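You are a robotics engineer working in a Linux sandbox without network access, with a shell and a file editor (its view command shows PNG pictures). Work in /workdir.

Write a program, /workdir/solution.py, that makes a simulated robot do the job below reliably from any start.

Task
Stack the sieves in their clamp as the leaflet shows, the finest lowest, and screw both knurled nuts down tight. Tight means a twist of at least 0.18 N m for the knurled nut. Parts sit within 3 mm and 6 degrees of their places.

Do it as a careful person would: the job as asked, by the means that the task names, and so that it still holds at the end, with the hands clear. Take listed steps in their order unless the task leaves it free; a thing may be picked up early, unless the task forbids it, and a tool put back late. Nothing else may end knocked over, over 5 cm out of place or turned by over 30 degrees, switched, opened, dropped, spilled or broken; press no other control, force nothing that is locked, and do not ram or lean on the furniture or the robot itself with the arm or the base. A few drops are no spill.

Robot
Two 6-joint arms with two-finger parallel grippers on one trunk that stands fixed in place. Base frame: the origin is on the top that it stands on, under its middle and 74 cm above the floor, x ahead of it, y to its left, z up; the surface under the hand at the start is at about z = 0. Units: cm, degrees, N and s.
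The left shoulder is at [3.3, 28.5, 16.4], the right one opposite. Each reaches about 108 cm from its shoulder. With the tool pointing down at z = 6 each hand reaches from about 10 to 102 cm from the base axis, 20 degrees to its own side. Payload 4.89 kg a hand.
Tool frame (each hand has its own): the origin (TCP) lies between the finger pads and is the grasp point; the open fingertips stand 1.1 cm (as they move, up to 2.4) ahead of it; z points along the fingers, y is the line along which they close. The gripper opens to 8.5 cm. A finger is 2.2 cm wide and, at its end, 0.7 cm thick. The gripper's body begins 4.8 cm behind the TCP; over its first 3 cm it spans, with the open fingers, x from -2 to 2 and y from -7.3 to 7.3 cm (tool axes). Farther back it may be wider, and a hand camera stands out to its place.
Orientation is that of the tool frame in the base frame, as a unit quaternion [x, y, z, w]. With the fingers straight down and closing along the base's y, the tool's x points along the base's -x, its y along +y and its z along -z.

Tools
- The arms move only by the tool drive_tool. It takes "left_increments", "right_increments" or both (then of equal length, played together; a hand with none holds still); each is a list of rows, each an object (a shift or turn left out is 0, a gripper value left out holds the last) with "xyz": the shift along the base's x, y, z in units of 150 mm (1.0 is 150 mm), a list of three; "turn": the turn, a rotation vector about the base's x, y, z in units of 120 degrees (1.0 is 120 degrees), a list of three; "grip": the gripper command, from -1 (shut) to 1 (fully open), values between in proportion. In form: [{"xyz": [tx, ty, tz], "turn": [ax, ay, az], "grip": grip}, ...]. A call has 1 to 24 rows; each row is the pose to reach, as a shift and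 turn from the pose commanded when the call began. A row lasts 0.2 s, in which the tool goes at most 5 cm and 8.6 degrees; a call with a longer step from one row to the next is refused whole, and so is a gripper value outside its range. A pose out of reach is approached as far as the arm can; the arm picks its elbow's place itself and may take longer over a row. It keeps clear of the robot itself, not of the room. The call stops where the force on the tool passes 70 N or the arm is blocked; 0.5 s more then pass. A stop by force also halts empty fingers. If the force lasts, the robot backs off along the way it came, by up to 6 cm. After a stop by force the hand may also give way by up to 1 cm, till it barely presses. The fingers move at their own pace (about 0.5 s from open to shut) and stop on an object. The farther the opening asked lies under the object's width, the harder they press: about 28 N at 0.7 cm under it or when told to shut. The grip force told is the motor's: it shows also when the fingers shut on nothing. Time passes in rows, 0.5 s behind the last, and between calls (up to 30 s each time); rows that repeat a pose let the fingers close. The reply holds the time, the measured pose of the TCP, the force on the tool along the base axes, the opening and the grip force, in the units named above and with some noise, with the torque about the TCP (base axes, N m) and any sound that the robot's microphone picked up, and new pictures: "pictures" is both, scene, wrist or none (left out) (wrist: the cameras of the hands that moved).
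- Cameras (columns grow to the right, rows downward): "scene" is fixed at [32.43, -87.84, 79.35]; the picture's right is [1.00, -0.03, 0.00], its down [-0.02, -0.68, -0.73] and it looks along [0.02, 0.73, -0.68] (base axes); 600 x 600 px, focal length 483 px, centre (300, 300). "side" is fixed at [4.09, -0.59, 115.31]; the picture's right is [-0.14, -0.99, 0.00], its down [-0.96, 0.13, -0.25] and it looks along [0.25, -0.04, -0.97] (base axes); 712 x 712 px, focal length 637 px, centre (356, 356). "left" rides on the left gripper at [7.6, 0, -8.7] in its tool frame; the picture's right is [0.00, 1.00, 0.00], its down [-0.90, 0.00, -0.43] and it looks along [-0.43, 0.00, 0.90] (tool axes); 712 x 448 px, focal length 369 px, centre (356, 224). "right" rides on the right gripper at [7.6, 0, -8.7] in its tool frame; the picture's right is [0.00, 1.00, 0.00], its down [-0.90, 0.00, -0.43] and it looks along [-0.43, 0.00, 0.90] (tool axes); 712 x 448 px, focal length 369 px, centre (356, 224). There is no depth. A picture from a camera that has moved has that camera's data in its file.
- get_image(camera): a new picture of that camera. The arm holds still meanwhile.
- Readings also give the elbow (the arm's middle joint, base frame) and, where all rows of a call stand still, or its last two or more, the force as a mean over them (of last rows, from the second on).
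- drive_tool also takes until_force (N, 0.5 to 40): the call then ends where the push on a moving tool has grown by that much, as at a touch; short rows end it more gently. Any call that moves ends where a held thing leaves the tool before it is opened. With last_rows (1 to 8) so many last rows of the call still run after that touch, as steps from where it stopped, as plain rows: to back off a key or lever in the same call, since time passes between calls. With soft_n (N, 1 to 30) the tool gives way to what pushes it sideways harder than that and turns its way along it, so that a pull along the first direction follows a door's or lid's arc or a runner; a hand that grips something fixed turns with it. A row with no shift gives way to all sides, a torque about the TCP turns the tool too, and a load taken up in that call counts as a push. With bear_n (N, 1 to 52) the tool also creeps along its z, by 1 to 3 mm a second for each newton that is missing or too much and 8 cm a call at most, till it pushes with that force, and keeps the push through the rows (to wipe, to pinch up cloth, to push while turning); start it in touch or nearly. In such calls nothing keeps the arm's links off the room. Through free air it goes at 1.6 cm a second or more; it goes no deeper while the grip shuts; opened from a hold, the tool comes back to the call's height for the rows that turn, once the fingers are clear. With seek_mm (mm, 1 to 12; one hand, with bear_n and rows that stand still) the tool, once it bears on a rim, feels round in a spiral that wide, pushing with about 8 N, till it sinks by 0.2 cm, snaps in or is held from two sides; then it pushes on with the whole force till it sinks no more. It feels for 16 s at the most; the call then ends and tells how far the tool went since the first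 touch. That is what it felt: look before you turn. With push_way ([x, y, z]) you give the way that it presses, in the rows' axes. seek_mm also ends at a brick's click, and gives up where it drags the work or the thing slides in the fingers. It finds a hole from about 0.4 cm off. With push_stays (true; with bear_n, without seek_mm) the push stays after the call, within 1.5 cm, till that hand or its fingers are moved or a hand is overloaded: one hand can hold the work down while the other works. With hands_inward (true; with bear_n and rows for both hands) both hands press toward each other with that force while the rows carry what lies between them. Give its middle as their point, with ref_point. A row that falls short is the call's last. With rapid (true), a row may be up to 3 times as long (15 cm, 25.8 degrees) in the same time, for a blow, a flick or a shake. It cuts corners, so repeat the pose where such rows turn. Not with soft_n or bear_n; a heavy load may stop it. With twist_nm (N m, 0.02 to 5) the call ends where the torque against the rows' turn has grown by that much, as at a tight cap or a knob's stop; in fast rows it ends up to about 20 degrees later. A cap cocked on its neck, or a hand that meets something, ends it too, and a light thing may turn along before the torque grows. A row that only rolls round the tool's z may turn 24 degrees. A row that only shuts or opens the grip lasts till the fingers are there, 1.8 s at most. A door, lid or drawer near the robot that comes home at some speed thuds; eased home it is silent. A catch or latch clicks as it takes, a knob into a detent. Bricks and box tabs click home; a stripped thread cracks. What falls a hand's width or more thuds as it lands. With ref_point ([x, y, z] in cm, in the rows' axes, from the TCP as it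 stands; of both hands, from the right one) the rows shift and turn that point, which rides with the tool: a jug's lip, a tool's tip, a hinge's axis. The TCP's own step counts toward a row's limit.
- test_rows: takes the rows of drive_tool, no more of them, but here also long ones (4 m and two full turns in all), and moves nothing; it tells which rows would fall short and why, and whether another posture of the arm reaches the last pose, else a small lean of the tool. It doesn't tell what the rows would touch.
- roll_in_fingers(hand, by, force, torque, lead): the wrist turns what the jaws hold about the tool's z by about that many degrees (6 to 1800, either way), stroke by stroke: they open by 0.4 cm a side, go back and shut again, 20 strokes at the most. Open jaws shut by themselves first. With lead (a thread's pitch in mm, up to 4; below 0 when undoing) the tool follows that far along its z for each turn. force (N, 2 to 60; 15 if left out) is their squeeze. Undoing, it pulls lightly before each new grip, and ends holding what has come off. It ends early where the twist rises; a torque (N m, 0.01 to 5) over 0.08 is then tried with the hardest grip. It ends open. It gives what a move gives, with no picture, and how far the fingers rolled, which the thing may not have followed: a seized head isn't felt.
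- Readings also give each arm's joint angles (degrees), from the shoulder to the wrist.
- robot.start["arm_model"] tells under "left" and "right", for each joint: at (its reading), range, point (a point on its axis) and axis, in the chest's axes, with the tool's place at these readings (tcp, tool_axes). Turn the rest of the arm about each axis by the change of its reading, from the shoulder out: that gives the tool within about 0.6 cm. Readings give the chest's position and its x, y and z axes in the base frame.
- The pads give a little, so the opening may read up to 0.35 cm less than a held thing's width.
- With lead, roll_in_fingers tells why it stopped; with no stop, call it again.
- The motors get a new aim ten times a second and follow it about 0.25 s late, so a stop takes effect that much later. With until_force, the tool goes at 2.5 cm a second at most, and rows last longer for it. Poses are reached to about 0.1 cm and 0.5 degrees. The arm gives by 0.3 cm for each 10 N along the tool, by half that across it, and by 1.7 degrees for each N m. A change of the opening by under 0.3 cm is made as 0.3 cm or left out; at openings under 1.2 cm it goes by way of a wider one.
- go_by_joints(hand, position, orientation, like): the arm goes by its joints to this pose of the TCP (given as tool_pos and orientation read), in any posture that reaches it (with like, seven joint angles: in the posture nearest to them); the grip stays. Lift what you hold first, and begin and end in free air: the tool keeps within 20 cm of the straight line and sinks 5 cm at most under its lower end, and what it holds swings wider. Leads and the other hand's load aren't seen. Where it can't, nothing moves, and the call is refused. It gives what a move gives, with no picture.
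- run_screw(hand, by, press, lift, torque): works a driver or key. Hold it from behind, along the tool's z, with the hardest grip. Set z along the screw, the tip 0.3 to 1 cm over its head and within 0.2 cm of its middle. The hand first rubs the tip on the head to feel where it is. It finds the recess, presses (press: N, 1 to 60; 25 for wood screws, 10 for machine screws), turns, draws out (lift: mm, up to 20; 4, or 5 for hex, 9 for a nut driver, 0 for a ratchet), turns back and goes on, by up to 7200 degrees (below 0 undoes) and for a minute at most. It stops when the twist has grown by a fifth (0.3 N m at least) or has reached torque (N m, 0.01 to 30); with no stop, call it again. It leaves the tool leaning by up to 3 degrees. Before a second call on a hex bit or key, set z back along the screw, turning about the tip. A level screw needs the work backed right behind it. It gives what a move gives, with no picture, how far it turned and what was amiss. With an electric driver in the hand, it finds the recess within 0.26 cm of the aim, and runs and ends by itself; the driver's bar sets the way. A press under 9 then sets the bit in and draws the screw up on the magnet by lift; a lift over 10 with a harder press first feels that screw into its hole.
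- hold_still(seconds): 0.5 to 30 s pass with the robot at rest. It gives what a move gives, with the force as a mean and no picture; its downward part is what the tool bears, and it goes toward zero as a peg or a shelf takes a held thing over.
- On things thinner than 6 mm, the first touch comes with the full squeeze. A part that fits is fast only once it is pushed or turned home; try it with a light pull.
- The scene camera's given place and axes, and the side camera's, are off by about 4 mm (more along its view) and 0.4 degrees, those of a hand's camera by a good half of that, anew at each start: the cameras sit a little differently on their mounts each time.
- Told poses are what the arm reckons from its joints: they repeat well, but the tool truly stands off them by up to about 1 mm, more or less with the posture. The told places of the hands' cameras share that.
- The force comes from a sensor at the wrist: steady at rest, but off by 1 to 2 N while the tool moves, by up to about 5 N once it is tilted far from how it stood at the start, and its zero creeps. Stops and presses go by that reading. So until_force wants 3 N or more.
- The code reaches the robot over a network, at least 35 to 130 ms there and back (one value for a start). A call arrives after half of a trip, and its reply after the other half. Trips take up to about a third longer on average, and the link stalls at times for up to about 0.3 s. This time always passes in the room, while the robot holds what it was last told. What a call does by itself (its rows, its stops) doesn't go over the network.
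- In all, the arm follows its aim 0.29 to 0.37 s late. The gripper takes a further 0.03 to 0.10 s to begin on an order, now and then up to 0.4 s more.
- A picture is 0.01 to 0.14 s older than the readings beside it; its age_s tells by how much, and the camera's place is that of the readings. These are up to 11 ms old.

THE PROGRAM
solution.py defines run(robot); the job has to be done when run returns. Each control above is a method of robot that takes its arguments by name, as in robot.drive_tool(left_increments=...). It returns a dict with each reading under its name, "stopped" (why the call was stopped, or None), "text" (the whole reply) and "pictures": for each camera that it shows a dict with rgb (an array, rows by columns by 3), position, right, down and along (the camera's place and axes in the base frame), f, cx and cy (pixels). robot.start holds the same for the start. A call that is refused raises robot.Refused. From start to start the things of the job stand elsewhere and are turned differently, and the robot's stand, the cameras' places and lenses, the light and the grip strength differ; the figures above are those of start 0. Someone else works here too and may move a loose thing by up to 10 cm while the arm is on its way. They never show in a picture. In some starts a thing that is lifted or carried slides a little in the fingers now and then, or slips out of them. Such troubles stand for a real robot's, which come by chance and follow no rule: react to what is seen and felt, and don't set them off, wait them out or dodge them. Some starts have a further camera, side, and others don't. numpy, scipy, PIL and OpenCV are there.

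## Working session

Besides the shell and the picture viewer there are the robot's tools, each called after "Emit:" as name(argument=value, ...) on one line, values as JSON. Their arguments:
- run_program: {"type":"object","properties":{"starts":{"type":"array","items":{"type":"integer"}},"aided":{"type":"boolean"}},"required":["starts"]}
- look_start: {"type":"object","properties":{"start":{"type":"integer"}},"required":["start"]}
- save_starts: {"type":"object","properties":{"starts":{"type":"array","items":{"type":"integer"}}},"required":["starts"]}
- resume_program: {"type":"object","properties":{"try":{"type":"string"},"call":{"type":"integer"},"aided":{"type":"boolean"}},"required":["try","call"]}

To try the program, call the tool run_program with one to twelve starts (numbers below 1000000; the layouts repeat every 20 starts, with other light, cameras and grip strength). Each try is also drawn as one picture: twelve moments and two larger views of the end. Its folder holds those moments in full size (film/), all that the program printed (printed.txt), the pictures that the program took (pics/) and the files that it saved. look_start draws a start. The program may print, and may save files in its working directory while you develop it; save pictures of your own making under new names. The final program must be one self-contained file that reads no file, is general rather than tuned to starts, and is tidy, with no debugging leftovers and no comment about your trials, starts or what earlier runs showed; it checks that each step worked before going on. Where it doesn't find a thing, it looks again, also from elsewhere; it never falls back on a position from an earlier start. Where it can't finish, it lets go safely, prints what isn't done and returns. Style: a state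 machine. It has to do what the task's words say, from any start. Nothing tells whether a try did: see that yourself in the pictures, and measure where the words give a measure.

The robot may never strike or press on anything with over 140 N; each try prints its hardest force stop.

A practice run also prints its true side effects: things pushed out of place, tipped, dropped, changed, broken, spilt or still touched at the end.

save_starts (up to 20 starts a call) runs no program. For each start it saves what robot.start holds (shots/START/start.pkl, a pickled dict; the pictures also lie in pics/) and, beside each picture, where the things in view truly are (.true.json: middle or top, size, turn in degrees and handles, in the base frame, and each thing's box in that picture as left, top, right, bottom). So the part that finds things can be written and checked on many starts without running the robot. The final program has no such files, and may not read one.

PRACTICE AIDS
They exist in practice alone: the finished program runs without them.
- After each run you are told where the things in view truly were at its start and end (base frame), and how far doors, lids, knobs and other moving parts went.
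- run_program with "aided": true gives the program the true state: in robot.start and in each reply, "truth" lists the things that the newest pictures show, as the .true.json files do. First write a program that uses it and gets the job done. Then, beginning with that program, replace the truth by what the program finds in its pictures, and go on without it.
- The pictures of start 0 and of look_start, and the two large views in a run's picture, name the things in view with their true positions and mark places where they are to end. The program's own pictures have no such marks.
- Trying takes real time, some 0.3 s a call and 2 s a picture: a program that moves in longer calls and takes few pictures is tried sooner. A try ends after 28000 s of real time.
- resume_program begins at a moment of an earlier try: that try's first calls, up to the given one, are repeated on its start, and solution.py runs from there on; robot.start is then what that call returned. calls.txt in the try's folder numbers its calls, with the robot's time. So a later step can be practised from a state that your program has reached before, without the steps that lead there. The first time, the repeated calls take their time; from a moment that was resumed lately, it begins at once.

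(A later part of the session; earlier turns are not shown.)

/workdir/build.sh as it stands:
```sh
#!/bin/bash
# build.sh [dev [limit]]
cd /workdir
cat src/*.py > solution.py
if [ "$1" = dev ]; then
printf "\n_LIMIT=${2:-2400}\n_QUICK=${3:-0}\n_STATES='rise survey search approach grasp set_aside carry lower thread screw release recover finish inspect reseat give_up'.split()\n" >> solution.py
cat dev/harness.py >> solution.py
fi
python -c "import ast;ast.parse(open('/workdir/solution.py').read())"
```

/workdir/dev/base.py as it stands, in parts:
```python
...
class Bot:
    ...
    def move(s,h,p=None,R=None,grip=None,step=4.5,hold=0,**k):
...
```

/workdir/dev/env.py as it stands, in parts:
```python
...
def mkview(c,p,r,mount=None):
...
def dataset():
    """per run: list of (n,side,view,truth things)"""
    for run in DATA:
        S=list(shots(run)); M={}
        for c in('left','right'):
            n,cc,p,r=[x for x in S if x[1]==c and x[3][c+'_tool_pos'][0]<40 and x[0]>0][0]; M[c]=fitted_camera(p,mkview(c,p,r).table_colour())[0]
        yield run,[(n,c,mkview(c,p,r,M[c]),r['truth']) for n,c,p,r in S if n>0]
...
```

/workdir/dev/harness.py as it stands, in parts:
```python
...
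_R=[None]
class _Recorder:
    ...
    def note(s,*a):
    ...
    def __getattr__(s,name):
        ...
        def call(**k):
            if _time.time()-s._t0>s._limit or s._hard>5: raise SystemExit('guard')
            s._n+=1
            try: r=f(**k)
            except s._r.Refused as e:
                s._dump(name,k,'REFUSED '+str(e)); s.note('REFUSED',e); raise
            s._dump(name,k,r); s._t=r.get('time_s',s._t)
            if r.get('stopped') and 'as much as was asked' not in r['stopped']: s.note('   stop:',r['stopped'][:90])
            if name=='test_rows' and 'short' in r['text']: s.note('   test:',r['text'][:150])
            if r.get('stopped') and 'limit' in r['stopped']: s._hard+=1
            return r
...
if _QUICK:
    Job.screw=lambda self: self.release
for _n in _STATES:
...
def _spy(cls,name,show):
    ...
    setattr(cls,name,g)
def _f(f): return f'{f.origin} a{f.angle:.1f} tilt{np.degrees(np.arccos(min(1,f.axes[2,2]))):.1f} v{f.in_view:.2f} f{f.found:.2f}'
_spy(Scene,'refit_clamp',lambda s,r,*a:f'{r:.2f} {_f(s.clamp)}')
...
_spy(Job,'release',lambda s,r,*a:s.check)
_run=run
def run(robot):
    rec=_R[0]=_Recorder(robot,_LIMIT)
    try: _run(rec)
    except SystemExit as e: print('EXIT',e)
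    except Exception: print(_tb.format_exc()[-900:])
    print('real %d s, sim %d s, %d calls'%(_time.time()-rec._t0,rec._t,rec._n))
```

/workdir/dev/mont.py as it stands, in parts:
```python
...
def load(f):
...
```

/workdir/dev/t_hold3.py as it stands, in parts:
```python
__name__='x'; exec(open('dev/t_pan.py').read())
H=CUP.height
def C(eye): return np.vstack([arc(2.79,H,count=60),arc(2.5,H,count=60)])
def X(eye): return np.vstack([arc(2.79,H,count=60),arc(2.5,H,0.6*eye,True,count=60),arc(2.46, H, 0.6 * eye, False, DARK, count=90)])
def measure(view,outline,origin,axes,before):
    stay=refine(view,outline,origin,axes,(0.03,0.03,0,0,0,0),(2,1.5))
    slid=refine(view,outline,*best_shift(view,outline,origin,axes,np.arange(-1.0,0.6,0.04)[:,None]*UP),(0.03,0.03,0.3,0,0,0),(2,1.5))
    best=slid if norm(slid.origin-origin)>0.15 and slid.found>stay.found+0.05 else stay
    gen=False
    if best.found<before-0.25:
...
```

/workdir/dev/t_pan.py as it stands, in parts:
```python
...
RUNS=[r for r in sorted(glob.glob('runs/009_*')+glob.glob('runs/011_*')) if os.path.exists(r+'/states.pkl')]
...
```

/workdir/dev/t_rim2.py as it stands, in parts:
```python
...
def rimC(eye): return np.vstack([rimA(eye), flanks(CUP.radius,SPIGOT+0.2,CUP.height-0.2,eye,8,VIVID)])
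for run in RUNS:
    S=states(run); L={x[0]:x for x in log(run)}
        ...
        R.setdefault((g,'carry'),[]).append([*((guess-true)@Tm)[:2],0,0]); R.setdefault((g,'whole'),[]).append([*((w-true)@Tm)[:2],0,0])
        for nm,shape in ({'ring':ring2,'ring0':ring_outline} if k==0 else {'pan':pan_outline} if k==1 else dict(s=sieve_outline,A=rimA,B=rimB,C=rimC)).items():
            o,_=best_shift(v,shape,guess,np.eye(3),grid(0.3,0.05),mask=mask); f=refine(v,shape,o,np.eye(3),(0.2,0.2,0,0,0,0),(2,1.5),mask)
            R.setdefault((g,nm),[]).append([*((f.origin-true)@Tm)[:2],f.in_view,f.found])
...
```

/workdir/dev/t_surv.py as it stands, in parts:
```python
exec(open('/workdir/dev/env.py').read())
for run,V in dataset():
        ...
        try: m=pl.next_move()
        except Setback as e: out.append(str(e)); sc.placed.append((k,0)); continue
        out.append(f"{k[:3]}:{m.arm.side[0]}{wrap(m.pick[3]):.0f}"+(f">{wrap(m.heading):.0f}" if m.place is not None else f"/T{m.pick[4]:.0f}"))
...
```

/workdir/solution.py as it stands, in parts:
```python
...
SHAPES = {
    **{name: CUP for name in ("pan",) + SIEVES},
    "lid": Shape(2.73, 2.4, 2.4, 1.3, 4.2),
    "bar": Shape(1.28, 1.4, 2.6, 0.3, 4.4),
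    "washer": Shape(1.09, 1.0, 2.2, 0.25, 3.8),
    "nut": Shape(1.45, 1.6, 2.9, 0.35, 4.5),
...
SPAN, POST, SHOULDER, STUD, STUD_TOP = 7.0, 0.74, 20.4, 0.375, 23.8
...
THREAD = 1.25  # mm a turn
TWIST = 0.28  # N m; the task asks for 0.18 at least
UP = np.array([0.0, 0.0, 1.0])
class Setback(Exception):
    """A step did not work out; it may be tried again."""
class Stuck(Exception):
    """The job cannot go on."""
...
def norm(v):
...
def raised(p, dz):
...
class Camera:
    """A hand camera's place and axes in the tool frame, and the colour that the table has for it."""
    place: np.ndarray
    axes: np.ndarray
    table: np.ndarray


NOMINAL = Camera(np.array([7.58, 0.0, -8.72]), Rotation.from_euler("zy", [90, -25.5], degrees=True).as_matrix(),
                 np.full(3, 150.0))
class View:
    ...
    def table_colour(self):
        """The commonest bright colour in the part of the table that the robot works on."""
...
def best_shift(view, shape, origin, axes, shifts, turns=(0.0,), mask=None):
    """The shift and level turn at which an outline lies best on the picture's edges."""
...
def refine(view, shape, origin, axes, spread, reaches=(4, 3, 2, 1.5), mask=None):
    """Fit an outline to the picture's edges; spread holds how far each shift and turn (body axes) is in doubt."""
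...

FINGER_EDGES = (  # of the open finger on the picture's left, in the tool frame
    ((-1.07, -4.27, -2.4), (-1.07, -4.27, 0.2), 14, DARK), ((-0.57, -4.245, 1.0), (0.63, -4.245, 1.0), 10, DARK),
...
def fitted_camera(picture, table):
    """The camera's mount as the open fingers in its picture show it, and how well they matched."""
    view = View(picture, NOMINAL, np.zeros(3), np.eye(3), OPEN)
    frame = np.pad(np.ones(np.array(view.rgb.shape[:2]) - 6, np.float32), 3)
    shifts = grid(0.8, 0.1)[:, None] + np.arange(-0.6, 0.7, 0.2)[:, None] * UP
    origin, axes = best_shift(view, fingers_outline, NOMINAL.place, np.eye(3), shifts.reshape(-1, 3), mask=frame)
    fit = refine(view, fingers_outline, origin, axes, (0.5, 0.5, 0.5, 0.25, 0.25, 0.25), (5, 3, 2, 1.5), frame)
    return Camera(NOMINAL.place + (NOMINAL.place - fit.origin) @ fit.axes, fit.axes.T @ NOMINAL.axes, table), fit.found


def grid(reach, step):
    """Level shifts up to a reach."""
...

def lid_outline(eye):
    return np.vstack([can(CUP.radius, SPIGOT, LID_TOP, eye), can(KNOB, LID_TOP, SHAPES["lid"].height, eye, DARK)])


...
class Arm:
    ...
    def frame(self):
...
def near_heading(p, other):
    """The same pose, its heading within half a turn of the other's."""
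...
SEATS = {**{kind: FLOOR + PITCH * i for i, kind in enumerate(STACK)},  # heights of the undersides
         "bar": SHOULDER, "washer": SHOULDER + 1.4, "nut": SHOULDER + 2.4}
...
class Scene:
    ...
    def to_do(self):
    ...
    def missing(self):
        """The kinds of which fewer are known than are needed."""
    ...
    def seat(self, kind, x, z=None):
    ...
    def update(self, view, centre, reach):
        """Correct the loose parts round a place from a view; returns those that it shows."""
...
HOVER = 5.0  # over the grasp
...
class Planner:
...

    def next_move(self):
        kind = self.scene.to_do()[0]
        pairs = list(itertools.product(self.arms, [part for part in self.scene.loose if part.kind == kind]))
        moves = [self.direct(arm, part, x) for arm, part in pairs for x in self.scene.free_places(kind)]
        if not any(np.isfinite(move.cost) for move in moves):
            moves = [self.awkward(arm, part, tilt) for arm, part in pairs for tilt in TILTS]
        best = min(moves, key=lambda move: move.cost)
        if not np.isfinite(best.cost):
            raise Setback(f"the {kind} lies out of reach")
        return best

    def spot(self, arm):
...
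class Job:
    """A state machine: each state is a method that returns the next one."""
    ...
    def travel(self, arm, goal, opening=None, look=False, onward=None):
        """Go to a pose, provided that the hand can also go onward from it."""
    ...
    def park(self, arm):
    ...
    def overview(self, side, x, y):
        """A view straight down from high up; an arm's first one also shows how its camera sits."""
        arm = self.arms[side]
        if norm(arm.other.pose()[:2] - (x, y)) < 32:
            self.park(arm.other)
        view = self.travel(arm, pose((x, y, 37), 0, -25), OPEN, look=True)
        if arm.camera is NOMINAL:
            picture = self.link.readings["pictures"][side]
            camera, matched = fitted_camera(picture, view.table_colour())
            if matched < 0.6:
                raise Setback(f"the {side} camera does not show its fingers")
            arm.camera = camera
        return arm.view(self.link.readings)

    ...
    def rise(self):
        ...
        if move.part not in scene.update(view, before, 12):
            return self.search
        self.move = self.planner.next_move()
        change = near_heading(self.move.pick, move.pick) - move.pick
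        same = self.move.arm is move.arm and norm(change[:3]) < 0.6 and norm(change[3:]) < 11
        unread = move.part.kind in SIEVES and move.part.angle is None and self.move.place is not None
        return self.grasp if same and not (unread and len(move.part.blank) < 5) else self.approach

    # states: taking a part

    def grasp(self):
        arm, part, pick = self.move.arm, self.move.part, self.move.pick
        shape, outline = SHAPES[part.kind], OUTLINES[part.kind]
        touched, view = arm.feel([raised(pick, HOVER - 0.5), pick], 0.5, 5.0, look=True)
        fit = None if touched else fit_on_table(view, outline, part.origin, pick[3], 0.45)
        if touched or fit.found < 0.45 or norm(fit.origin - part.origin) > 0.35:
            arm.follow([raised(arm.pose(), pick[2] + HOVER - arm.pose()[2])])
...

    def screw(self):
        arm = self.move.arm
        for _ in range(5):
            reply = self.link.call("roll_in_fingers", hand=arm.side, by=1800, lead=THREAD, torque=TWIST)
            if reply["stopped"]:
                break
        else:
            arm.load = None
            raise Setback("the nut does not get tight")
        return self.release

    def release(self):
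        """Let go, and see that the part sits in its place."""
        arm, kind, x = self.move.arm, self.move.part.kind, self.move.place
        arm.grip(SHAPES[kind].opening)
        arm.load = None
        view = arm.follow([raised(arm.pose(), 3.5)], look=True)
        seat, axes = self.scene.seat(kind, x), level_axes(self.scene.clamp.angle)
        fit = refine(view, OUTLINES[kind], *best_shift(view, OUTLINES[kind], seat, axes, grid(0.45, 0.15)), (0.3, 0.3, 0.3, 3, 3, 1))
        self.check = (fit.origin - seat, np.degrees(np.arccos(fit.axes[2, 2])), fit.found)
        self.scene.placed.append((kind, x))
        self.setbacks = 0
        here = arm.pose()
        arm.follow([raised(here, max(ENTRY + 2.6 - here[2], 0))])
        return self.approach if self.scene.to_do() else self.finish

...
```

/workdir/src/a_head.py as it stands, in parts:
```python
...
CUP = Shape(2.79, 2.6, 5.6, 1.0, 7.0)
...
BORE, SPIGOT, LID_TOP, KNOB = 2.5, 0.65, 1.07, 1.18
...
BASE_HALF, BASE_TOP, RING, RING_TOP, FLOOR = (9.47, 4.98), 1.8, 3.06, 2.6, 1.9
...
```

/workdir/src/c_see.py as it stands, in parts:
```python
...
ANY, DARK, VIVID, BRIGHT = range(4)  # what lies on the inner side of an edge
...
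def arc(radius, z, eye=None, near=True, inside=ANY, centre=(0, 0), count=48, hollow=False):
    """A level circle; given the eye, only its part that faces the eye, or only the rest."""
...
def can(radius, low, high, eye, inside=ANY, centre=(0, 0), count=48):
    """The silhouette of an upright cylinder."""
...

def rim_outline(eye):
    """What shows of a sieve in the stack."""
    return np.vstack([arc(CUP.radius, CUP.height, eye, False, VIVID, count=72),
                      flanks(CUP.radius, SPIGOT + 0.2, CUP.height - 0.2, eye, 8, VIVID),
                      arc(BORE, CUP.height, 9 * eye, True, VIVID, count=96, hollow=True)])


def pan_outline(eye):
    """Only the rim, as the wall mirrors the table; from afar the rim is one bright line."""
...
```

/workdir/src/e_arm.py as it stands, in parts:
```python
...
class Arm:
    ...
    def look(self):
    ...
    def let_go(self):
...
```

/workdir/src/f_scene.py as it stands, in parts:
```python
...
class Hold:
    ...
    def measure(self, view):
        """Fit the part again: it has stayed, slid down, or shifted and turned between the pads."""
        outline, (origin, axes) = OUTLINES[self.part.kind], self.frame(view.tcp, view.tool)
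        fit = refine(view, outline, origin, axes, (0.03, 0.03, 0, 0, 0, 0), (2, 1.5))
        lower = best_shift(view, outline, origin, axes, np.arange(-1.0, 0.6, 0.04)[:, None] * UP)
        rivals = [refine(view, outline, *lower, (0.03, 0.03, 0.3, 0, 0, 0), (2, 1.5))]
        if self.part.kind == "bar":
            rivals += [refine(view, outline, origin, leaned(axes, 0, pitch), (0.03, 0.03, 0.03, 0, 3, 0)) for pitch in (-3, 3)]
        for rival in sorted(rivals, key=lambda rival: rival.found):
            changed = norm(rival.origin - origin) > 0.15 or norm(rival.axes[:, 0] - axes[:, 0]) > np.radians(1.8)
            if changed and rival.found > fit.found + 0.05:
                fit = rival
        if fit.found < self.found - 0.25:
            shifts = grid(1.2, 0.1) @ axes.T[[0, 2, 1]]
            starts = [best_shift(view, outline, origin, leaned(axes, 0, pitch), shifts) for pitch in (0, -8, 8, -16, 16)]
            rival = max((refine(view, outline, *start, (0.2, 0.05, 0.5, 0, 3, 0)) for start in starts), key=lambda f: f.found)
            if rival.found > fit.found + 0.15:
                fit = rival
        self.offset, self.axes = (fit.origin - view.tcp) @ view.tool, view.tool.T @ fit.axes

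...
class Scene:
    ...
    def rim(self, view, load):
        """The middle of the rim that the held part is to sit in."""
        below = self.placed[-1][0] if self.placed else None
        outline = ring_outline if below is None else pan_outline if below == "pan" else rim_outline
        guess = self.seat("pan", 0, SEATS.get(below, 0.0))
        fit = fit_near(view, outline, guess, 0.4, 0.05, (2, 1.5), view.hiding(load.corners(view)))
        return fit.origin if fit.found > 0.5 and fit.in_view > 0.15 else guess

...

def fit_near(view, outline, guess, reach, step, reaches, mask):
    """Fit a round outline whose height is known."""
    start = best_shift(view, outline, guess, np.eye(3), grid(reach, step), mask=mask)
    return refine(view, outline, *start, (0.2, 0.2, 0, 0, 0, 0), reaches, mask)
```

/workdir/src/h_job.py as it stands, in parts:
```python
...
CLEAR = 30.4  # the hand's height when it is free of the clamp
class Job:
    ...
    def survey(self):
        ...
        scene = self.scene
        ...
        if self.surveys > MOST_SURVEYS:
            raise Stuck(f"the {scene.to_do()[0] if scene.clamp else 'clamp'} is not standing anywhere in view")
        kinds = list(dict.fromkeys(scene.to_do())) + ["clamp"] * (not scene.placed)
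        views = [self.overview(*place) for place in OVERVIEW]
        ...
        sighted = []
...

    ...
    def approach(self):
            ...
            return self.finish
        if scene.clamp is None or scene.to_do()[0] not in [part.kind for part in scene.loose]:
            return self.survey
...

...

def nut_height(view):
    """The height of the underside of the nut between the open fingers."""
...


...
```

```bash
cd /workdir; cat > dev/edit.py <<'EOF'
def sub(path, old, new):
    s=open(path).read(); assert s.count(old)==1,(path,old[:60],s.count(old)); open(path,'w').write(s.replace(old,new))
def between(path, a, b, new):
    s=open(path).read(); i=s.index(a); j=s.index(b,i) if b else len(s); open(path,'w').write(s[:i]+new+s[j:])
A,B,C,D,E,F,G,H=[f'/workdir/src/{n}.py' for n in 'a_head b_kin c_see d_find e_arm f_scene g_plan h_job'.split()]
EOF
python - <<'EOF'
exec(open('/workdir/dev/edit.py').read())
between(H,"    def screw(self):","    def release(self):",'''    def screw(self):
        """Run the nut down, watching that it sinks, till the twist rises to what is asked."""
        arm = self.move.arm
        nut, _ = arm.load.frame(*arm.frame())
        arm.load = None
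        while True:
            reply = self.link.call("roll_in_fingers", hand=arm.side, by=1800, lead=THREAD, torque=TWIST)
            before, nut = nut, fit_height(arm.look(), nut_outline, nut, np.eye(3)).origin
            if "twist" in (reply["stopped"] or "") and nut[2] < SEATS["nut"] + 0.25:
                self.move.fitted = True
                return self.inspect
            if nut[2] > before[2] - 0.1:
                raise Setback("the nut does not run down")

''')
between(H,"def nut_height","def run(robot)","")
sub(F,'''        lower = best_shift(view, outline, origin, axes, np.arange(-1.0, 0.6, 0.04)[:, None] * UP)
        rivals = [refine(view, outline, *lower, (0.03, 0.03, 0.3, 0, 0, 0), (2, 1.5))]
''','''        rivals = [fit_height(view, outline, origin, axes)]
''')
between(F,"\n\ndef fit_near",None,"\n\n")
sub(C,'''FINGER_EDGES = (''','''def fit_place(view, outline, guess, reach, step, reaches, mask):
    """Fit a round outline whose height is known."""
    start = best_shift(view, outline, guess, np.eye(3), grid(reach, step), mask=mask)
    return refine(view, outline, *start, (0.2, 0.2, 0, 0, 0, 0), reaches, mask)


def fit_height(view, outline, guess, axes):
    """Fit an outline that can only have gone down or a little up."""
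    start = best_shift(view, outline, guess, axes, np.arange(-1.0, 0.6, 0.04)[:, None] * UP)
    return refine(view, outline, *start, (0.03, 0.03, 0.3, 0, 0, 0), (2, 1.5))


FINGER_EDGES = (''')
s=open(F).read().replace("fit_near(","fit_place("); open(F,'w').write(s)
# camera
sub(C,'''    table: np.ndarray

''','''    table: np.ndarray
    matched: float = 0.0  # how well its picture of the fingers bore this out

''')
sub(C,'''    """The camera's mount as the open fingers in its picture show it, and how well they matched."""''','''    """The camera's mount as the open fingers in its picture show it."""''')
sub(C,"fit.axes.T @ NOMINAL.axes, table), fit.found","fit.axes.T @ NOMINAL.axes, table, fit.found)")
between(H,"        if arm.camera is NOMINAL:","        return arm.view(self.link.readings)",'''        if arm.camera.matched < 0.75:
            fitted = fitted_camera(self.link.readings["pictures"][side], view.table_colour())
            arm.camera = max(fitted, arm.camera, key=lambda camera: camera.matched)
''')
sub(H,"an arm's first one also shows how its camera sits","the fingers in it show how the camera sits")
# planning without exceptions
sub(G,'''        best = min(moves, key=lambda move: move.cost)
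        if not np.isfinite(best.cost):
            raise Setback(f"the {kind} lies out of reach")
        return best
''','''        return min((move for move in moves if np.isfinite(move.cost)), key=lambda move: move.cost, default=None)
''')
sub(G,'''    def next_move(self):
''','''    def next_move(self):
        """The best move for the next step; None where no such part is known within reach."""
''')
between(H,"        if scene.clamp is None or scene.to_do()[0] not in","    # states: taking a part",'''        move = scene.clamp and self.planner.next_move()
        if move is None:
            return self.survey
        self.move = move
        self.park(move.arm.other)
        view = self.travel(move.arm, raised(move.pick, HOVER), SHAPES[move.part.kind].opening, True, [move.pick])
        if move.part not in scene.update(view, move.part.origin, 12):
            return self.search
        fresh = self.planner.next_move()
        if fresh is None or fresh.arm is not move.arm:
            return self.approach
        self.move, change = fresh, near_heading(fresh.pick, move.pick) - move.pick
        return self.grasp if norm(change[:3]) < 0.6 and norm(change[3:]) < 11 else self.approach

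''')
sub(H,'''            raise Stuck(f"the {scene.to_do()[0] if scene.clamp else 'clamp'} is not standing anywhere in view")
''','''            raise Stuck(f"no {scene.to_do()[0] if scene.clamp else 'clamp'} stands in view and within reach")
        self.planner.ruled_out.clear()
''')
s=open('/workdir/dev/harness.py').read()
i=s.index("def _f(f)"); j=s.index("_run=run")
s=s[:i]+'''def _f(f): return None if f is None else f'{f.origin} a{f.angle:.1f} lean{f.lean:.1f} v{f.in_view:.2f} f{f.found:.2f}'
_spy(Scene,'refit_clamp',lambda s,r,*a:f'{r:.2f} {_f(s.clamp)}')
_spy(Scene,'stud_tip',lambda s,r,v,x,*a:f'{x} {None if r is None else r-s.seat("bar",x,STUD_TOP)}')
_spy(Scene,'rim',lambda s,r,*a:f'{(r-s.seat("pan",0,r[2]))[:2]}')
_spy(Scene,'part_at_seat',lambda s,r,v,k,x:None if r is None else f'{k} {r.origin-s.seat(k,x)} lean{r.lean:.1f} f{r.found:.2f}')
_spy(Scene,'take_stock',lambda s,r,*a:f'missing {s.missing()} '+' '.join(f'{p.kind}:{p.merit:.2f}' for p in s.loose))
_spy(Hold,'measure',lambda s,r,v:f'{s.offset} tilt {s.tilt:.1f} a {s.angle}')
_spy(Job,'sink',lambda s,r,aim,*a:f'{s.move.part.kind} {r-SEATS[s.move.part.kind]:.2f} aim {aim[0][:2]} {aim[1]:.2f} stop {bool(_R[0]._stop)}')
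_fh=fit_height
def fit_height(v,o,g,a):
    r=_fh(v,o,g,a)
    if o is nut_outline: _R[0].note('   nut z %.2f f%.2f'%(r.origin[2],r.found))
    return r
_fc=fitted_camera
def fitted_camera(*a):
    r=_fc(*a); _R[0].note('   camera',r.place,'%.2f'%r.matched); return r
'''+s[j:]
s=s.replace("            if r.get('stopped') and 'as much","            if 'until_force' in k: s._stop=r.get('stopped')\n            if r.get('stopped') and 'as much")
s=s.replace("    Job.screw=lambda self: self.release","    def _noscrew(self):\n        self.move.arm.let_go(); self.move.taken=False; self.scene.placed.append(('nut',self.move.place)); self.move.arm.rise(CLEAR); return self.approach\n    Job.screw=_noscrew")
s=s.replace("    print('real %d s","    import resource; print('%d MB'%(resource.getrusage(resource.RUSAGE_SELF).ru_maxrss/1024),end=' ')\n    print('real %d s")
open('/workdir/dev/harness.py','w').write(s)
s=open('/workdir/build.sh').read()
i=s.index("_STATES='")+9; j=s.index("'.split()")
open('/workdir/build.sh','w').write(s[:i]+"wake survey search approach grasp set_aside carry stack fit_bar fit_on_stud screw release inspect recover revisit regrasp finish give_up"+s[j:])
s=open('/workdir/dev/env.py').read().replace("p,mkview(c,p,r).table_colour())[0]","p,mkview(c,p,r).table_colour())"); open('/workdir/dev/env.py','w').write(s)
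EOF
./build.sh dev 3000 0; python -m pyflakes solution.py 2>&1 | head; sed -i 's/except Setback as e: out.append(str(e)); sc.placed.append((k,0)); continue/finally: pass\n        if m is None: out.append("NONE "+k); sc.placed.append((k,0)); continue/' dev/t_surv.py; timeout 500 python dev/t_surv.py 2>&1 | grep -v "^    " | cut -c1-150; sed -i "s/{'ring':ring2,'ring0':ring_outline}/{'ring0':ring_outline}/; s/dict(s=sieve_outline,A=rimA,B=rimB,C=rimC)/dict(B=rim_outline)/" dev/t_rim2.py; python dev/t_rim2.py | grep -v avg
```

```text
python3.13: No module named pyflakes
_start1 [] maxerr 0.30 minmerit 0.65 leaf [0.09 0.36] -0.5 4.2
_start2 [] maxerr 0.44 minmerit 0.84 leaf [ 0.34 -0.19] 0.0 3.8
_start3 [] maxerr 0.25 minmerit 0.75 leaf [-0.25  0.75] -1.5 3.7
_start8 [] maxerr 0.18 minmerit 0.62 leaf [0.17 1.14] -0.5 3.7
start24 [] maxerr 0.21 minmerit 0.60 leaf [0.05 0.15] 0.5 3.8
start25 [] maxerr 0.28 minmerit 0.59 leaf [ 0.09 -0.14] 0.5 4.1
start26 [] maxerr 0.26 minmerit 0.58 leaf [-0.08  0.66] 0.5 4.2
start27 [] maxerr 0.28 minmerit 0.86 leaf [0.07 0.84] 0.5 4.2
start30 [] maxerr 0.47 minmerit 0.85 leaf [-0.36  0.09] 0.0 4.1
start31 [] maxerr 0.23 minmerit 0.61 leaf [-0.05  0.25] 0.5 4.3
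start35 [] maxerr 0.19 minmerit 0.84 leaf [-0.07  0.21] -1.0 4.2
start57 [] maxerr 0.17 minmerit 0.82 leaf [-0.07  0.31] 0.0 4.2
('ring', 'carry') 17 mean [ 0.04 -0.01  0.    0.  ] sd [0.09 0.07 0.   0.  ] max [0.18 0.14] min [0. 0.]
('ring', 'whole') 17 mean [-0.03 -0.01  0.    0.  ] sd [0.06 0.05 0.   0.  ] max [0.13 0.1 ] min [0. 0.]
('ring', 'ring0') 17 mean [ 0.03 -0.    0.34  0.88] sd [0.04 0.05 0.02 0.05] max [0.12 0.12] min [0.3  0.79]
('pan', 'carry') 19 mean [-0.03  0.01  0.    0.  ] sd [0.13 0.07 0.   0.  ] max [0.24 0.21] min [0. 0.]
('pan', 'whole') 19 mean [-0.08  0.01  0.    0.  ] sd [0.08 0.06 0.   0.  ] max [0.23 0.19] min [0. 0.]
('pan', 'pan') 19 mean [-0.07  0.02  0.29  0.77] sd [0.13 0.07 0.05 0.12] max [0.37 0.15] min [0.18 0.5 ]
('sieve', 'carry') 80 mean [0.03 0.   0.   0.  ] sd [0.09 0.07 0.   0.  ] max [0.24 0.19] min [0. 0.]
('sieve', 'whole') 80 mean [-0.01  0.    0.    0.  ] sd [0.08 0.07 0.   0.  ] max [0.22 0.17] min [0. 0.]
('sieve', 'B') 80 mean [-0.01  0.01  0.33  0.88] sd [0.05 0.04 0.06 0.08] max [0.22 0.11] min [0.17 0.6 ]
```

```bash
cd /workdir; python - <<'EOF'
s=open('dev/t_rim2.py').read()
s=s.replace("for run in RUNS:","""H=CUP.height
def now(eye): return np.vstack([can(CUP.radius, SPIGOT, CUP.height, eye, count=60), arc(2.71, CUP.height, 0.6 * eye, True, DARK, count=60),
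                      arc(2.46, CUP.height, 0.6 * eye, False, DARK, count=60), arc(2.61, CUP.height, 9 * eye, False, BRIGHT, count=60)])
def p2(eye): return np.vstack([can(CUP.radius, SPIGOT, H, eye, count=60), arc(2.71, H, 0.6 * eye, True, DARK, count=60)])
def p3(eye): return np.vstack([pan_outline(eye), arc(CUP.radius, SPIGOT, eye, True, BRIGHT, count=90)])
def p4(eye): return np.vstack([arc(CUP.radius, SPIGOT, eye, True, BRIGHT, count=90),arc(RING,BASE_TOP-FLOOR,eye,True,DARK,count=90)])
def p5(eye): return np.vstack([p2(eye),arc(RING,BASE_TOP-FLOOR,eye,True,DARK,count=90)])
for run in RUNS:""").replace("{'pan':pan_outline}","dict(now=now,p2=p2,p3=p3,p4=p4,p5=p5)").replace("grid(0.3,0.05)","grid(0.4,0.05)")
open('dev/t_rim2.py','w').write(s)
EOF
python dev/t_rim2.py | grep -v avg | grep pan
```

```text
Traceback (most recent call last):
  File "/workdir/dev/t_rim2.py", line 28, in <module>
    o,_=best_shift(v,shape,guess,np.eye(3),grid(0.4,0.05),mask=mask); f=refine(v,shape,o,np.eye(3),(0.2,0.2,0,0,0,0),(2,1.5),mask)
        ~~~~~~~~~~^^^^^^^^^^^^^^^^^^^^^^^^^^^^^^^^^^^^^^^^^^^^^^^^^^
  File "/workdir/src/c_see.py", line 182, in best_shift
    outline = shape((view.eye - origin) @ axes)
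  File "/workdir/dev/t_rim2.py", line 10, in p2
    def p2(eye): return np.vstack([can(CUP.radius, SPIGOT, H, eye, count=60), arc(2.71, H, 0.6 * eye, True, DARK, count=60)])
                                   ~~~^^^^^^^^^^^^^^^^^^^^^^^^^^^^^^^^^^^^^^
  File "/workdir/src/c_see.py", line 138, in can
    return np.vstack([arc(radius, high, eye, False, inside, centre, count), arc(radius, low, eye, True, inside, centre, count)])
                      ~~~^^^^^^^^^^^^^^^^^^^^^^^^^^^^^^^^^^^^^^^^^^^^^^^^^
  File "/workdir/src/c_see.py", line 120, in arc
    points = at_height(centre, z) + radius * unit(angles)
             ~~~~~~~~~^^^^^^^^^^^
  File "/workdir/src/a_head.py", line 82, in at_height
    return np.array([point[0], point[1], z], float)
           ~~~~~~~~^^^^^^^^^^^^^^^^^^^^^^^^^^^^^^^^
ValueError: setting an array element with a sequence. The requested array has an inhomogeneous shape after 1 dimensions. The detected shape was (3,) + inhomogeneous part.
```

```bash
cd /workdir; sed -i 's/^H=CUP.height/HH=CUP.height/; s/SPIGOT, H, eye/SPIGOT, HH, eye/; s/arc(2.71, H, /arc(2.71, HH, /' dev/t_rim2.py; python dev/t_rim2.py | grep -v avg | grep pan
```

```text
('pan', 'carry') 19 mean [-0.03  0.01  0.    0.  ] sd [0.13 0.07 0.   0.  ] max [0.24 0.21] min [0. 0.]
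('pan', 'whole') 19 mean [-0.08  0.01  0.    0.  ] sd [0.08 0.06 0.   0.  ] max [0.23 0.19] min [0. 0.]
('pan', 'now') 19 mean [-0.    0.    0.27  0.99] sd [0.04 0.05 0.01 0.02] max [0.07 0.09] min [0.25 0.95]
('pan', 'p2') 19 mean [-0.    0.    0.52  0.99] sd [0.04 0.05 0.02 0.02] max [0.07 0.09] min [0.48 0.95]
('pan', 'p3') 19 mean [-0.01  0.01  0.43  0.91] sd [0.05 0.05 0.04 0.05] max [0.1 0.1] min [0.34 0.84]
('pan', 'p4') 19 mean [0.01 0.   1.   0.94] sd [0.05 0.05 0.   0.11] max [0.13 0.11] min [1.   0.54]
('pan', 'p5') 19 mean [-0.    0.01  0.66  0.94] sd [0.04 0.05 0.01 0.09] max [0.09 0.11] min [0.64 0.68]
```

```bash
cd /workdir; python - <<'EOF'
exec(open('/workdir/dev/edit.py').read())
sub(C,'''def rim_outline(eye):''','''def sieve_rim_outline(eye):''')
sub(C,'''def lid_outline(eye):''','''def pan_rim_outline(eye):
    """What shows of the pan in the ring: its silhouette and the gleam on its near edge."""
    return np.vstack([can(CUP.radius, SPIGOT, CUP.height, eye, count=60), arc(2.71, CUP.height, 0.6 * eye, True, DARK, count=60)])


def lid_outline(eye):''')
sub(F,'pan_outline if below == "pan" else rim_outline','pan_rim_outline if below == "pan" else sieve_rim_outline')
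EOF
cat > dev/names.py <<'EOF'
import ast,builtins,sys,re
src=open('/workdir/solution.py').read(); t=ast.parse(src)
defined=set(dir(builtins)); used={}
for n in ast.walk(t):
    if isinstance(n,(ast.FunctionDef,ast.ClassDef)): defined.add(n.name)
    elif isinstance(n,ast.arg): defined.add(n.arg)
    elif isinstance(n,ast.alias): defined.add((n.asname or n.name).split('.')[0])
    elif isinstance(n,ast.ExceptHandler) and n.name: defined.add(n.name)
    elif isinstance(n,ast.Name):
        if isinstance(n.ctx,ast.Store): defined.add(n.id)
        else: used[n.id]=n.lineno
print('undefined',{k:v for k,v in used.items() if k not in defined})
attrs={n.attr for n in ast.walk(t) if isinstance(n,ast.Attribute)}
top=[n.name for n in ast.walk(t) if isinstance(n,(ast.FunctionDef,ast.ClassDef))]+[x.id for n in t.body if isinstance(n,ast.Assign) for tt in n.targets for x in ast.walk(tt) if isinstance(x,ast.Name)]
print('unused',[k for k in top if k not in used and k not in attrs and not k.startswith('__')])
own={n.name for n in ast.walk(t) if isinstance(n,ast.FunctionDef)}|{n.attr for n in ast.walk(t) if isinstance(n,ast.Attribute) and isinstance(n.ctx,ast.Store)}|{n.target.id for n in ast.walk(t) if isinstance(n,ast.AnnAssign)}
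print('attrs',sorted({n.attr for n in ast.walk(t) if isinstance(n,ast.Attribute) and n.attr not in own and not (isinstance(n.value,ast.Name) and n.value.id in('np','cv2','itertools','Rotation'))}))
print('longest line',max(map(len,src.split('\n'))),'lines',src.count('\n'))
EOF
./build.sh; python dev/names.py; ./build.sh dev 3300 0
```

```text
undefined {}
unused ['BRIGHT']
attrs ['Refused', 'T', 'all', 'append', 'argmax', 'argmin', 'as_matrix', 'as_rotvec', 'astype', 'clear', 'copy', 'count', 'fromkeys', 'get', 'join', 'max', 'min', 'pop', 'reduce', 'remove', 'reshape', 'shape', 'solve', 'start', 'sum', 'tolist', 'values']
longest line 141 lines 1648
```

Emit:
run_program(starts=[40,41,48,49,51,53], aided=true)

```text
start 40: the program ran to its end; ended at 1226 s after 523 calls; force stops 0; side effects: none; picture: runs/014_start40/film.png
truly, at the start (base frame, cm): sieve clamp middle [27.6, -8.9, 11.9], turned -93.0 degrees; collecting pan middle [17.1, 2.0, 1.3], turned -95.0 degrees; purple sieve middle [33.7, -36.5, 1.3], turned -120.0 degrees; blue sieve middle [24.0, 28.6, 1.3], turned -85.0 degrees; teal sieve middle [18.3, -46.0, 1.3], turned -78.0 degrees; green sieve middle [24.6, 17.1, 1.3], turned -99.0 degrees; yellow sieve middle [18.8, -24.6, 1.3], turned -112.0 degrees; orange sieve middle [37.8, 15.5, 1.3], turned -101.0 degrees; red sieve middle [18.0, -33.9, 1.3], turned -55.0 degrees; sieve lid middle [16.0, 12.1, 1.2], turned -116.0 degrees; clamp bar middle [43.8, -0.3, 0.7], turned -116.0 degrees; thick washer middle [23.3, 7.5, 0.5], turned -118.0 degrees; thick washer middle [44.1, -22.0, 0.5], turned -81.0 degrees; knurled nut middle [38.4, -20.8, 0.8], turned 178.0 degrees; knurled nut middle [44.5, -32.1, 0.8],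 turned 159.0 degrees; leaflet middle [64.8, -13.4, 13.3], turned -91.0 degrees
truly, at the end (base frame, cm): sieve clamp middle [27.6, -8.9, 11.9], turned -93.0 degrees; collecting pan middle [27.6, -9.0, 3.2], turned -102.0 degrees; purple sieve middle [27.6, -9.0, 5.2], turned -93.0 degrees; blue sieve middle [27.6, -9.0, 7.2], turned -93.0 degrees; teal sieve middle [27.6, -9.0, 9.2], turned -93.0 degrees; green sieve middle [27.6, -9.0, 11.2], turned -94.0 degrees; yellow sieve middle [27.6, -9.0, 13.2], turned -92.0 degrees; orange sieve middle [27.6, -9.0, 15.2], turned -93.0 degrees; red sieve middle [27.5, -9.0, 17.2], turned -93.0 degrees; sieve lid middle [27.5, -9.0, 19.1], turned -165.0 degrees; clamp bar middle [27.6, -9.0, 21.1], turned -93.0 degrees; thick washer middle [28.0, -2.0, 22.3], turned -159.0 degrees; thick washer middle [27.2, -16.0, 22.3], turned -89.0 degrees; knurled nut middle [28.0, -2.0, 23.6], turned 144.0 degrees; knurled nut middle [27.2, -15.9, 23.6], turned 162.0 degrees
setback: the pan does not go in
setback: the pan does not go in
done: the sieves are stacked and both nuts are tight
206 MB real 1865 s, sim 1225 s, 523 calls

start 41: the program ran to its end; ended at 1268 s after 587 calls; force stops 0; side effects: none; picture: runs/014_start41/film.png
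truly, at the start (base frame, cm): sieve clamp middle [26.7, 0.6, 11.9], turned -107.0 degrees; collecting pan middle [21.0, 15.9, 1.3], turned -81.0 degrees; purple sieve middle [37.1, -26.2, 1.3], turned -101.0 degrees; blue sieve middle [39.0, 37.0, 1.3], turned -108.0 degrees; teal sieve middle [14.1, -24.4, 1.3], turned -125.0 degrees; green sieve middle [24.2, 25.4, 1.3], turned -94.0 degrees; yellow sieve middle [27.0, -16.0, 1.3], turned -80.0 degrees; orange sieve middle [34.1, 23.2, 1.3], turned -83.0 degrees; red sieve middle [28.8, -26.3, 1.3], turned -81.0 degrees; sieve lid middle [15.4, 27.1, 1.2], turned -56.0 degrees; clamp bar middle [41.7, 12.1, 0.7], turned -84.0 degrees; thick washer middle [27.7, 17.8, 0.5], turned -87.0 degrees; thick washer middle [38.7, -12.4, 0.5], turned -70.0 degrees; knurled nut middle [40.9, -18.9, 0.8], turned 156.0 degrees; knurled nut middle [47.7, -17.8, 0.8], turned 170.0 degrees; leaflet middle [59.4, 7.9, 13.3], turned -79.0 degrees
truly, at the end (base frame, cm): sieve clamp middle [26.7, 0.6, 11.9], turned -107.0 degrees; collecting pan middle [26.7, 0.6, 3.2], turned -114.0 degrees; purple sieve middle [26.7, 0.5, 5.2], turned -106.0 degrees; blue sieve middle [26.8, 0.6, 7.2], turned -107.0 degrees; teal sieve middle [26.8, 0.6, 9.2], turned -106.0 degrees; green sieve middle [26.8, 0.6, 11.2], turned -108.0 degrees; yellow sieve middle [26.8, 0.5, 13.2], turned -106.0 degrees; orange sieve middle [26.7, 0.5, 15.2], turned -107.0 degrees; red sieve middle [26.7, 0.5, 17.2], turned -105.0 degrees; sieve lid middle [26.7, 0.4, 19.1], turned -47.0 degrees; clamp bar middle [26.7, 0.5, 21.1], turned -107.0 degrees; thick washer middle [28.8, 7.2, 22.3], turned -112.0 degrees; thick washer middle [24.7, -6.1, 22.3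], turned -27.0 degrees; knurled nut middle [24.7, -6.1, 23.6], turned 130.0 degrees; knurled nut middle [28.7, 7.3, 23.6], turned 176.0 degrees
setback: the pan does not go in
setback: the pan does not go in
setback: the pan does not go in
done: the sieves are stacked and both nuts are tight
206 MB real 1966 s, sim 1268 s, 587 calls

start 48: the program ran to its end; ended at 1082 s after 635 calls; force stops 0; side effects: none; picture: runs/014_start48/film.png
truly, at the start (base frame, cm): sieve clamp middle [31.0, -20.5, 11.9], turned -96.0 degrees; collecting pan middle [12.8, -8.9, 1.3], turned -61.0 degrees; purple sieve middle [34.2, -44.4, 1.3], turned -103.0 degrees; blue sieve middle [33.0, 17.2, 1.3], turned -107.0 degrees; teal sieve middle [19.5, -54.9, 1.3], turned -123.0 degrees; green sieve middle [22.5, 5.8, 1.3], turned -108.0 degrees; yellow sieve middle [11.8, -30.6, 1.3], turned -99.0 degrees; orange sieve middle [32.7, 5.4, 1.3], turned -51.0 degrees; red sieve middle [19.3, -42.4, 1.3], turned -92.0 degrees; sieve lid middle [12.0, 10.1, 1.2], turned -107.0 degrees; clamp bar middle [42.9, 4.6, 0.7], turned -97.0 degrees; thick washer middle [45.5, -8.6, 0.5], turned -111.0 degrees; thick washer middle [21.4, -34.6, 0.5], turned -75.0 degrees; knurled nut middle [48.2, -36.0, 0.8], turned -161.0 degrees; knurled nut middle [43.5, -47.9, 0.8], turned -151.0 degrees; leaflet middle [61.9, -10.4, 13.3], turned -97.0 degrees
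truly, at the end (base frame, cm): sieve clamp middle [31.0, -20.6, 11.9], turned -96.0 degrees; collecting pan middle [31.0, -20.6, 3.2], turned -86.0 degrees; purple sieve middle [31.1, -20.6, 5.2], turned -96.0 degrees; blue sieve middle [31.1, -20.7, 7.2], turned -94.0 degrees; teal sieve middle [31.0, -20.7, 9.2], turned -96.0 degrees; green sieve middle [31.0, -20.6, 11.2], turned -96.0 degrees; yellow sieve middle [50.9, -33.3, 2.1], turned -110.0 degrees; orange sieve middle [32.7, 5.4, 1.3], turned -51.0 degrees; red sieve middle [19.3, -42.4, 1.3], turned -92.0 degrees; sieve lid middle [12.0, 10.1, 1.2], turned -107.0 degrees; clamp bar middle [42.9, 4.6, 0.7], turned -97.0 degrees; thick washer middle [45.5, -8.6, 0.5], turned -111.0 degrees; thick washer middle [21.4, -34.6, 0.5], turned -75.0 degrees; knurled nut middle [48.2, -36.0, 0.8], turned -161.0 degrees; knurled nut middle [43.5, -47.9, 0.8], turned -151.0 degrees
setback: the pan does not go in
setback: the pan does not go in
setback: the pan does not go in
setback: the pan does not go in
setback: the right arm was stopped: stopped in row 7 (right hand): the held thing left the tool; the commanded pose is now the measured one
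stopped: no yellow stands in view and within reach; not done: yellow, orange, red, lid, bar, washer, washer, nut, nut
207 MB real 1193 s, sim 1082 s, 635 calls

start 49: the program ran to its end; ended at 922 s after 371 calls; force stops 0; side effects: none; picture: runs/014_start49/film.png
truly, at the start (base frame, cm): sieve clamp middle [27.7, -10.0, 11.9], turned -106.0 degrees; collecting pan middle [24.9, 5.1, 1.3], turned -83.0 degrees; purple sieve middle [33.4, -32.6, 1.3], turned -96.0 degrees; blue sieve middle [30.2, 27.8, 1.3], turned -100.0 degrees; teal sieve middle [35.1, -41.9, 1.3], turned -95.0 degrees; green sieve middle [11.0, 6.8, 1.3], turned -126.0 degrees; yellow sieve middle [12.6, -17.8, 1.3], turned -95.0 degrees; orange sieve middle [22.8, 17.1, 1.3], turned -100.0 degrees; red sieve middle [18.2, -29.6, 1.3], turned -87.0 degrees; sieve lid middle [13.9, 18.9, 1.2], turned -106.0 degrees; clamp bar middle [44.2, 14.3, 0.7], turned -96.0 degrees; thick washer middle [45.3, -5.8, 0.5], turned -108.0 degrees; thick washer middle [26.2, -26.3, 0.5], turned -88.0 degrees; knurled nut middle [41.7, -25.1, 0.8], turned 167.0 degrees; knurled nut middle [43.1, -37.7, 0.8], turned -162.0 degrees; leaflet middle [61.6, -4.0, 13.3], turned -86.0 degrees
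truly, at the end (base frame, cm): sieve clamp middle [27.7, -10.0, 11.9], turned -106.0 degrees; collecting pan middle [27.7, -10.0, 3.2], turned -104.0 degrees; purple sieve middle [27.7, -10.0, 5.2], turned -104.0 degrees; blue sieve middle [27.7, -10.0, 7.2], turned -107.0 degrees; teal sieve middle [27.7, -10.0, 9.2], turned -105.0 degrees; green sieve middle [27.8, -9.9, 11.2], turned -105.0 degrees; yellow sieve middle [27.8, -9.9, 13.2], turned -105.0 degrees; orange sieve middle [27.7, -9.9, 15.2], turned -106.0 degrees; red sieve middle [27.7, -9.9, 17.2], turned -105.0 degrees; sieve lid middle [27.8, -9.9, 19.1], turned -127.0 degrees; clamp bar middle [27.8, -10.0, 21.1], turned -106.0 degrees; thick washer middle [25.8, -16.8, 22.3], turned -80.0 degrees; thick washer middle [29.7, -3.3, 22.3], turned -48.0 degrees; knurled nut middle [29.6, -3.3, 23.6], turned 177.0 degrees; knurled nut middle [25.8, -16.8, 23.6], turned 176.0 degrees
done: the sieves are stacked and both nuts are tight
207 MB real 1470 s, sim 921 s, 371 calls

start 51: the program ran to its end; ended at 1222 s after 489 calls; force stops 0; side effects: none; picture: runs/014_start51/film.png
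truly, at the start (base frame, cm): sieve clamp middle [25.9, 1.1, 11.9], turned -107.0 degrees; collecting pan middle [21.9, 17.7, 1.3], turned -89.0 degrees; purple sieve middle [39.9, -24.8, 1.3], turned -130.0 degrees; blue sieve middle [32.4, 35.5, 1.3], turned -106.0 degrees; teal sieve middle [14.7, -27.0, 1.3], turned -80.0 degrees; green sieve middle [12.4, 16.5, 1.3], turned -108.0 degrees; yellow sieve middle [23.8, -15.8, 1.3], turned -63.0 degrees; orange sieve middle [34.2, 24.8, 1.3], turned -76.0 degrees; red sieve middle [23.7, -28.6, 1.3], turned -55.0 degrees; sieve lid middle [11.2, 25.7, 1.2], turned -59.0 degrees; clamp bar middle [45.3, 21.7, 0.7], turned -82.0 degrees; thick washer middle [38.5, 4.9, 0.5], turned -69.0 degrees; thick washer middle [43.7, -11.5, 0.5], turned -71.0 degrees; knurled nut middle [38.6, -13.9, 0.8], turned 159.0 degrees; knurled nut middle [47.2, -22.8, 0.8], turned 163.0 degrees; leaflet middle [61.2, 10.5, 13.3], turned -89.0 degrees
truly, at the end (base frame, cm): sieve clamp middle [26.7, 0.2, 11.9], turned -99.0 degrees; collecting pan middle [26.7, 0.1, 3.2], turned -138.0 degrees; purple sieve middle [26.8, 0.2, 5.2], turned -94.0 degrees; blue sieve middle [26.8, 0.2, 7.2], turned -99.0 degrees; teal sieve middle [26.8, 0.2, 9.2], turned -93.0 degrees; green sieve middle [26.8, 0.2, 11.2], turned -100.0 degrees; yellow sieve middle [26.8, 0.2, 13.2], turned -98.0 degrees; orange sieve middle [26.8, 0.2, 15.2], turned -100.0 degrees; red sieve middle [26.8, 0.2, 17.2], turned -100.0 degrees; sieve lid middle [26.8, 0.2, 19.1], turned -34.0 degrees; clamp bar middle [26.7, 0.2, 21.1], turned -98.0 degrees; thick washer middle [27.9, 7.1, 22.3], turned -78.0 degrees; thick washer middle [25.7, -6.7, 22.3], turned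 -30.0 degrees; knurled nut middle [27.8, 7.1, 23.6], turned 177.0 degrees; knurled nut middle [25.7, -6.8, 23.6], turned -178.0 degrees
setback: the pan does not go in
setback: the right arm was stopped: stopped in row 3 (right hand): the held thing left the tool; the commanded pose is now the measured one
setback: the nut does not run down
done: the sieves are stacked and both nuts are tight
206 MB real 2085 s, sim 1221 s, 489 calls

start 53: the program ran to its end; ended at 1098 s after 450 calls; force stops 0; side effects: none; picture: runs/014_start53/film.png
truly, at the start (base frame, cm): sieve clamp middle [23.9, -10.5, 11.9], turned -93.0 degrees; collecting pan middle [17.5, 6.4, 1.3], turned -71.0 degrees; purple sieve middle [47.1, -26.9, 1.3], turned -128.0 degrees; blue sieve middle [28.7, 28.5, 1.3], turned -105.0 degrees; teal sieve middle [31.5, -48.4, 1.3], turned -74.0 degrees; green sieve middle [24.1, 19.4, 1.3], turned -92.0 degrees; yellow sieve middle [26.5, -25.9, 1.3], turned -61.0 degrees; orange sieve middle [34.7, 18.0, 1.3], turned -62.0 degrees; red sieve middle [32.7, -39.3, 1.3], turned -69.0 degrees; sieve lid middle [13.5, 21.3, 1.2], turned -68.0 degrees; clamp bar middle [39.3, -1.1, 0.7], turned -87.0 degrees; thick washer middle [46.1, -7.3, 0.5], turned -81.0 degrees; thick washer middle [40.6, -19.4, 0.5], turned -100.0 degrees; knurled nut middle [35.9, -20.4, 0.8], turned 153.0 degrees; knurled nut middle [45.8, -34.8, 0.8], turned -174.0 degrees; leaflet middle [63.9, -8.9, 13.3], turned -93.0 degrees
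truly, at the end (base frame, cm): sieve clamp middle [23.9, -10.6, 11.9], turned -91.0 degrees; collecting pan middle [23.9, -10.6, 3.2], turned -105.0 degrees; purple sieve middle [23.9, -10.6, 5.2], turned -90.0 degrees; blue sieve middle [23.9, -10.6, 7.2], turned -90.0 degrees; teal sieve middle [23.9, -10.6, 9.2], turned -93.0 degrees; green sieve middle [23.9, -10.5, 11.2], turned -92.0 degrees; yellow sieve middle [23.9, -10.5, 13.2], turned -92.0 degrees; orange sieve middle [23.9, -10.6, 15.2], turned -91.0 degrees; red sieve middle [23.9, -10.6, 17.2], turned -91.0 degrees; sieve lid middle [23.9, -10.6, 19.1], turned -89.0 degrees; clamp bar middle [23.9, -10.6, 21.1], turned -92.0 degrees; thick washer middle [24.0, -3.7, 22.3], turned -58.0 degrees; thick washer middle [23.7, -17.6, 22.3], turned -109.0 degrees; knurled nut middle [24.0, -3.6, 23.6], turned 107.0 degrees; knurled nut middle [23.7, -17.6, 23.6], turned 164.0 degrees
setback: the pan does not go in
done: the sieves are stacked and both nuts are tight
206 MB real 1804 s, sim 1098 s, 450 calls
```

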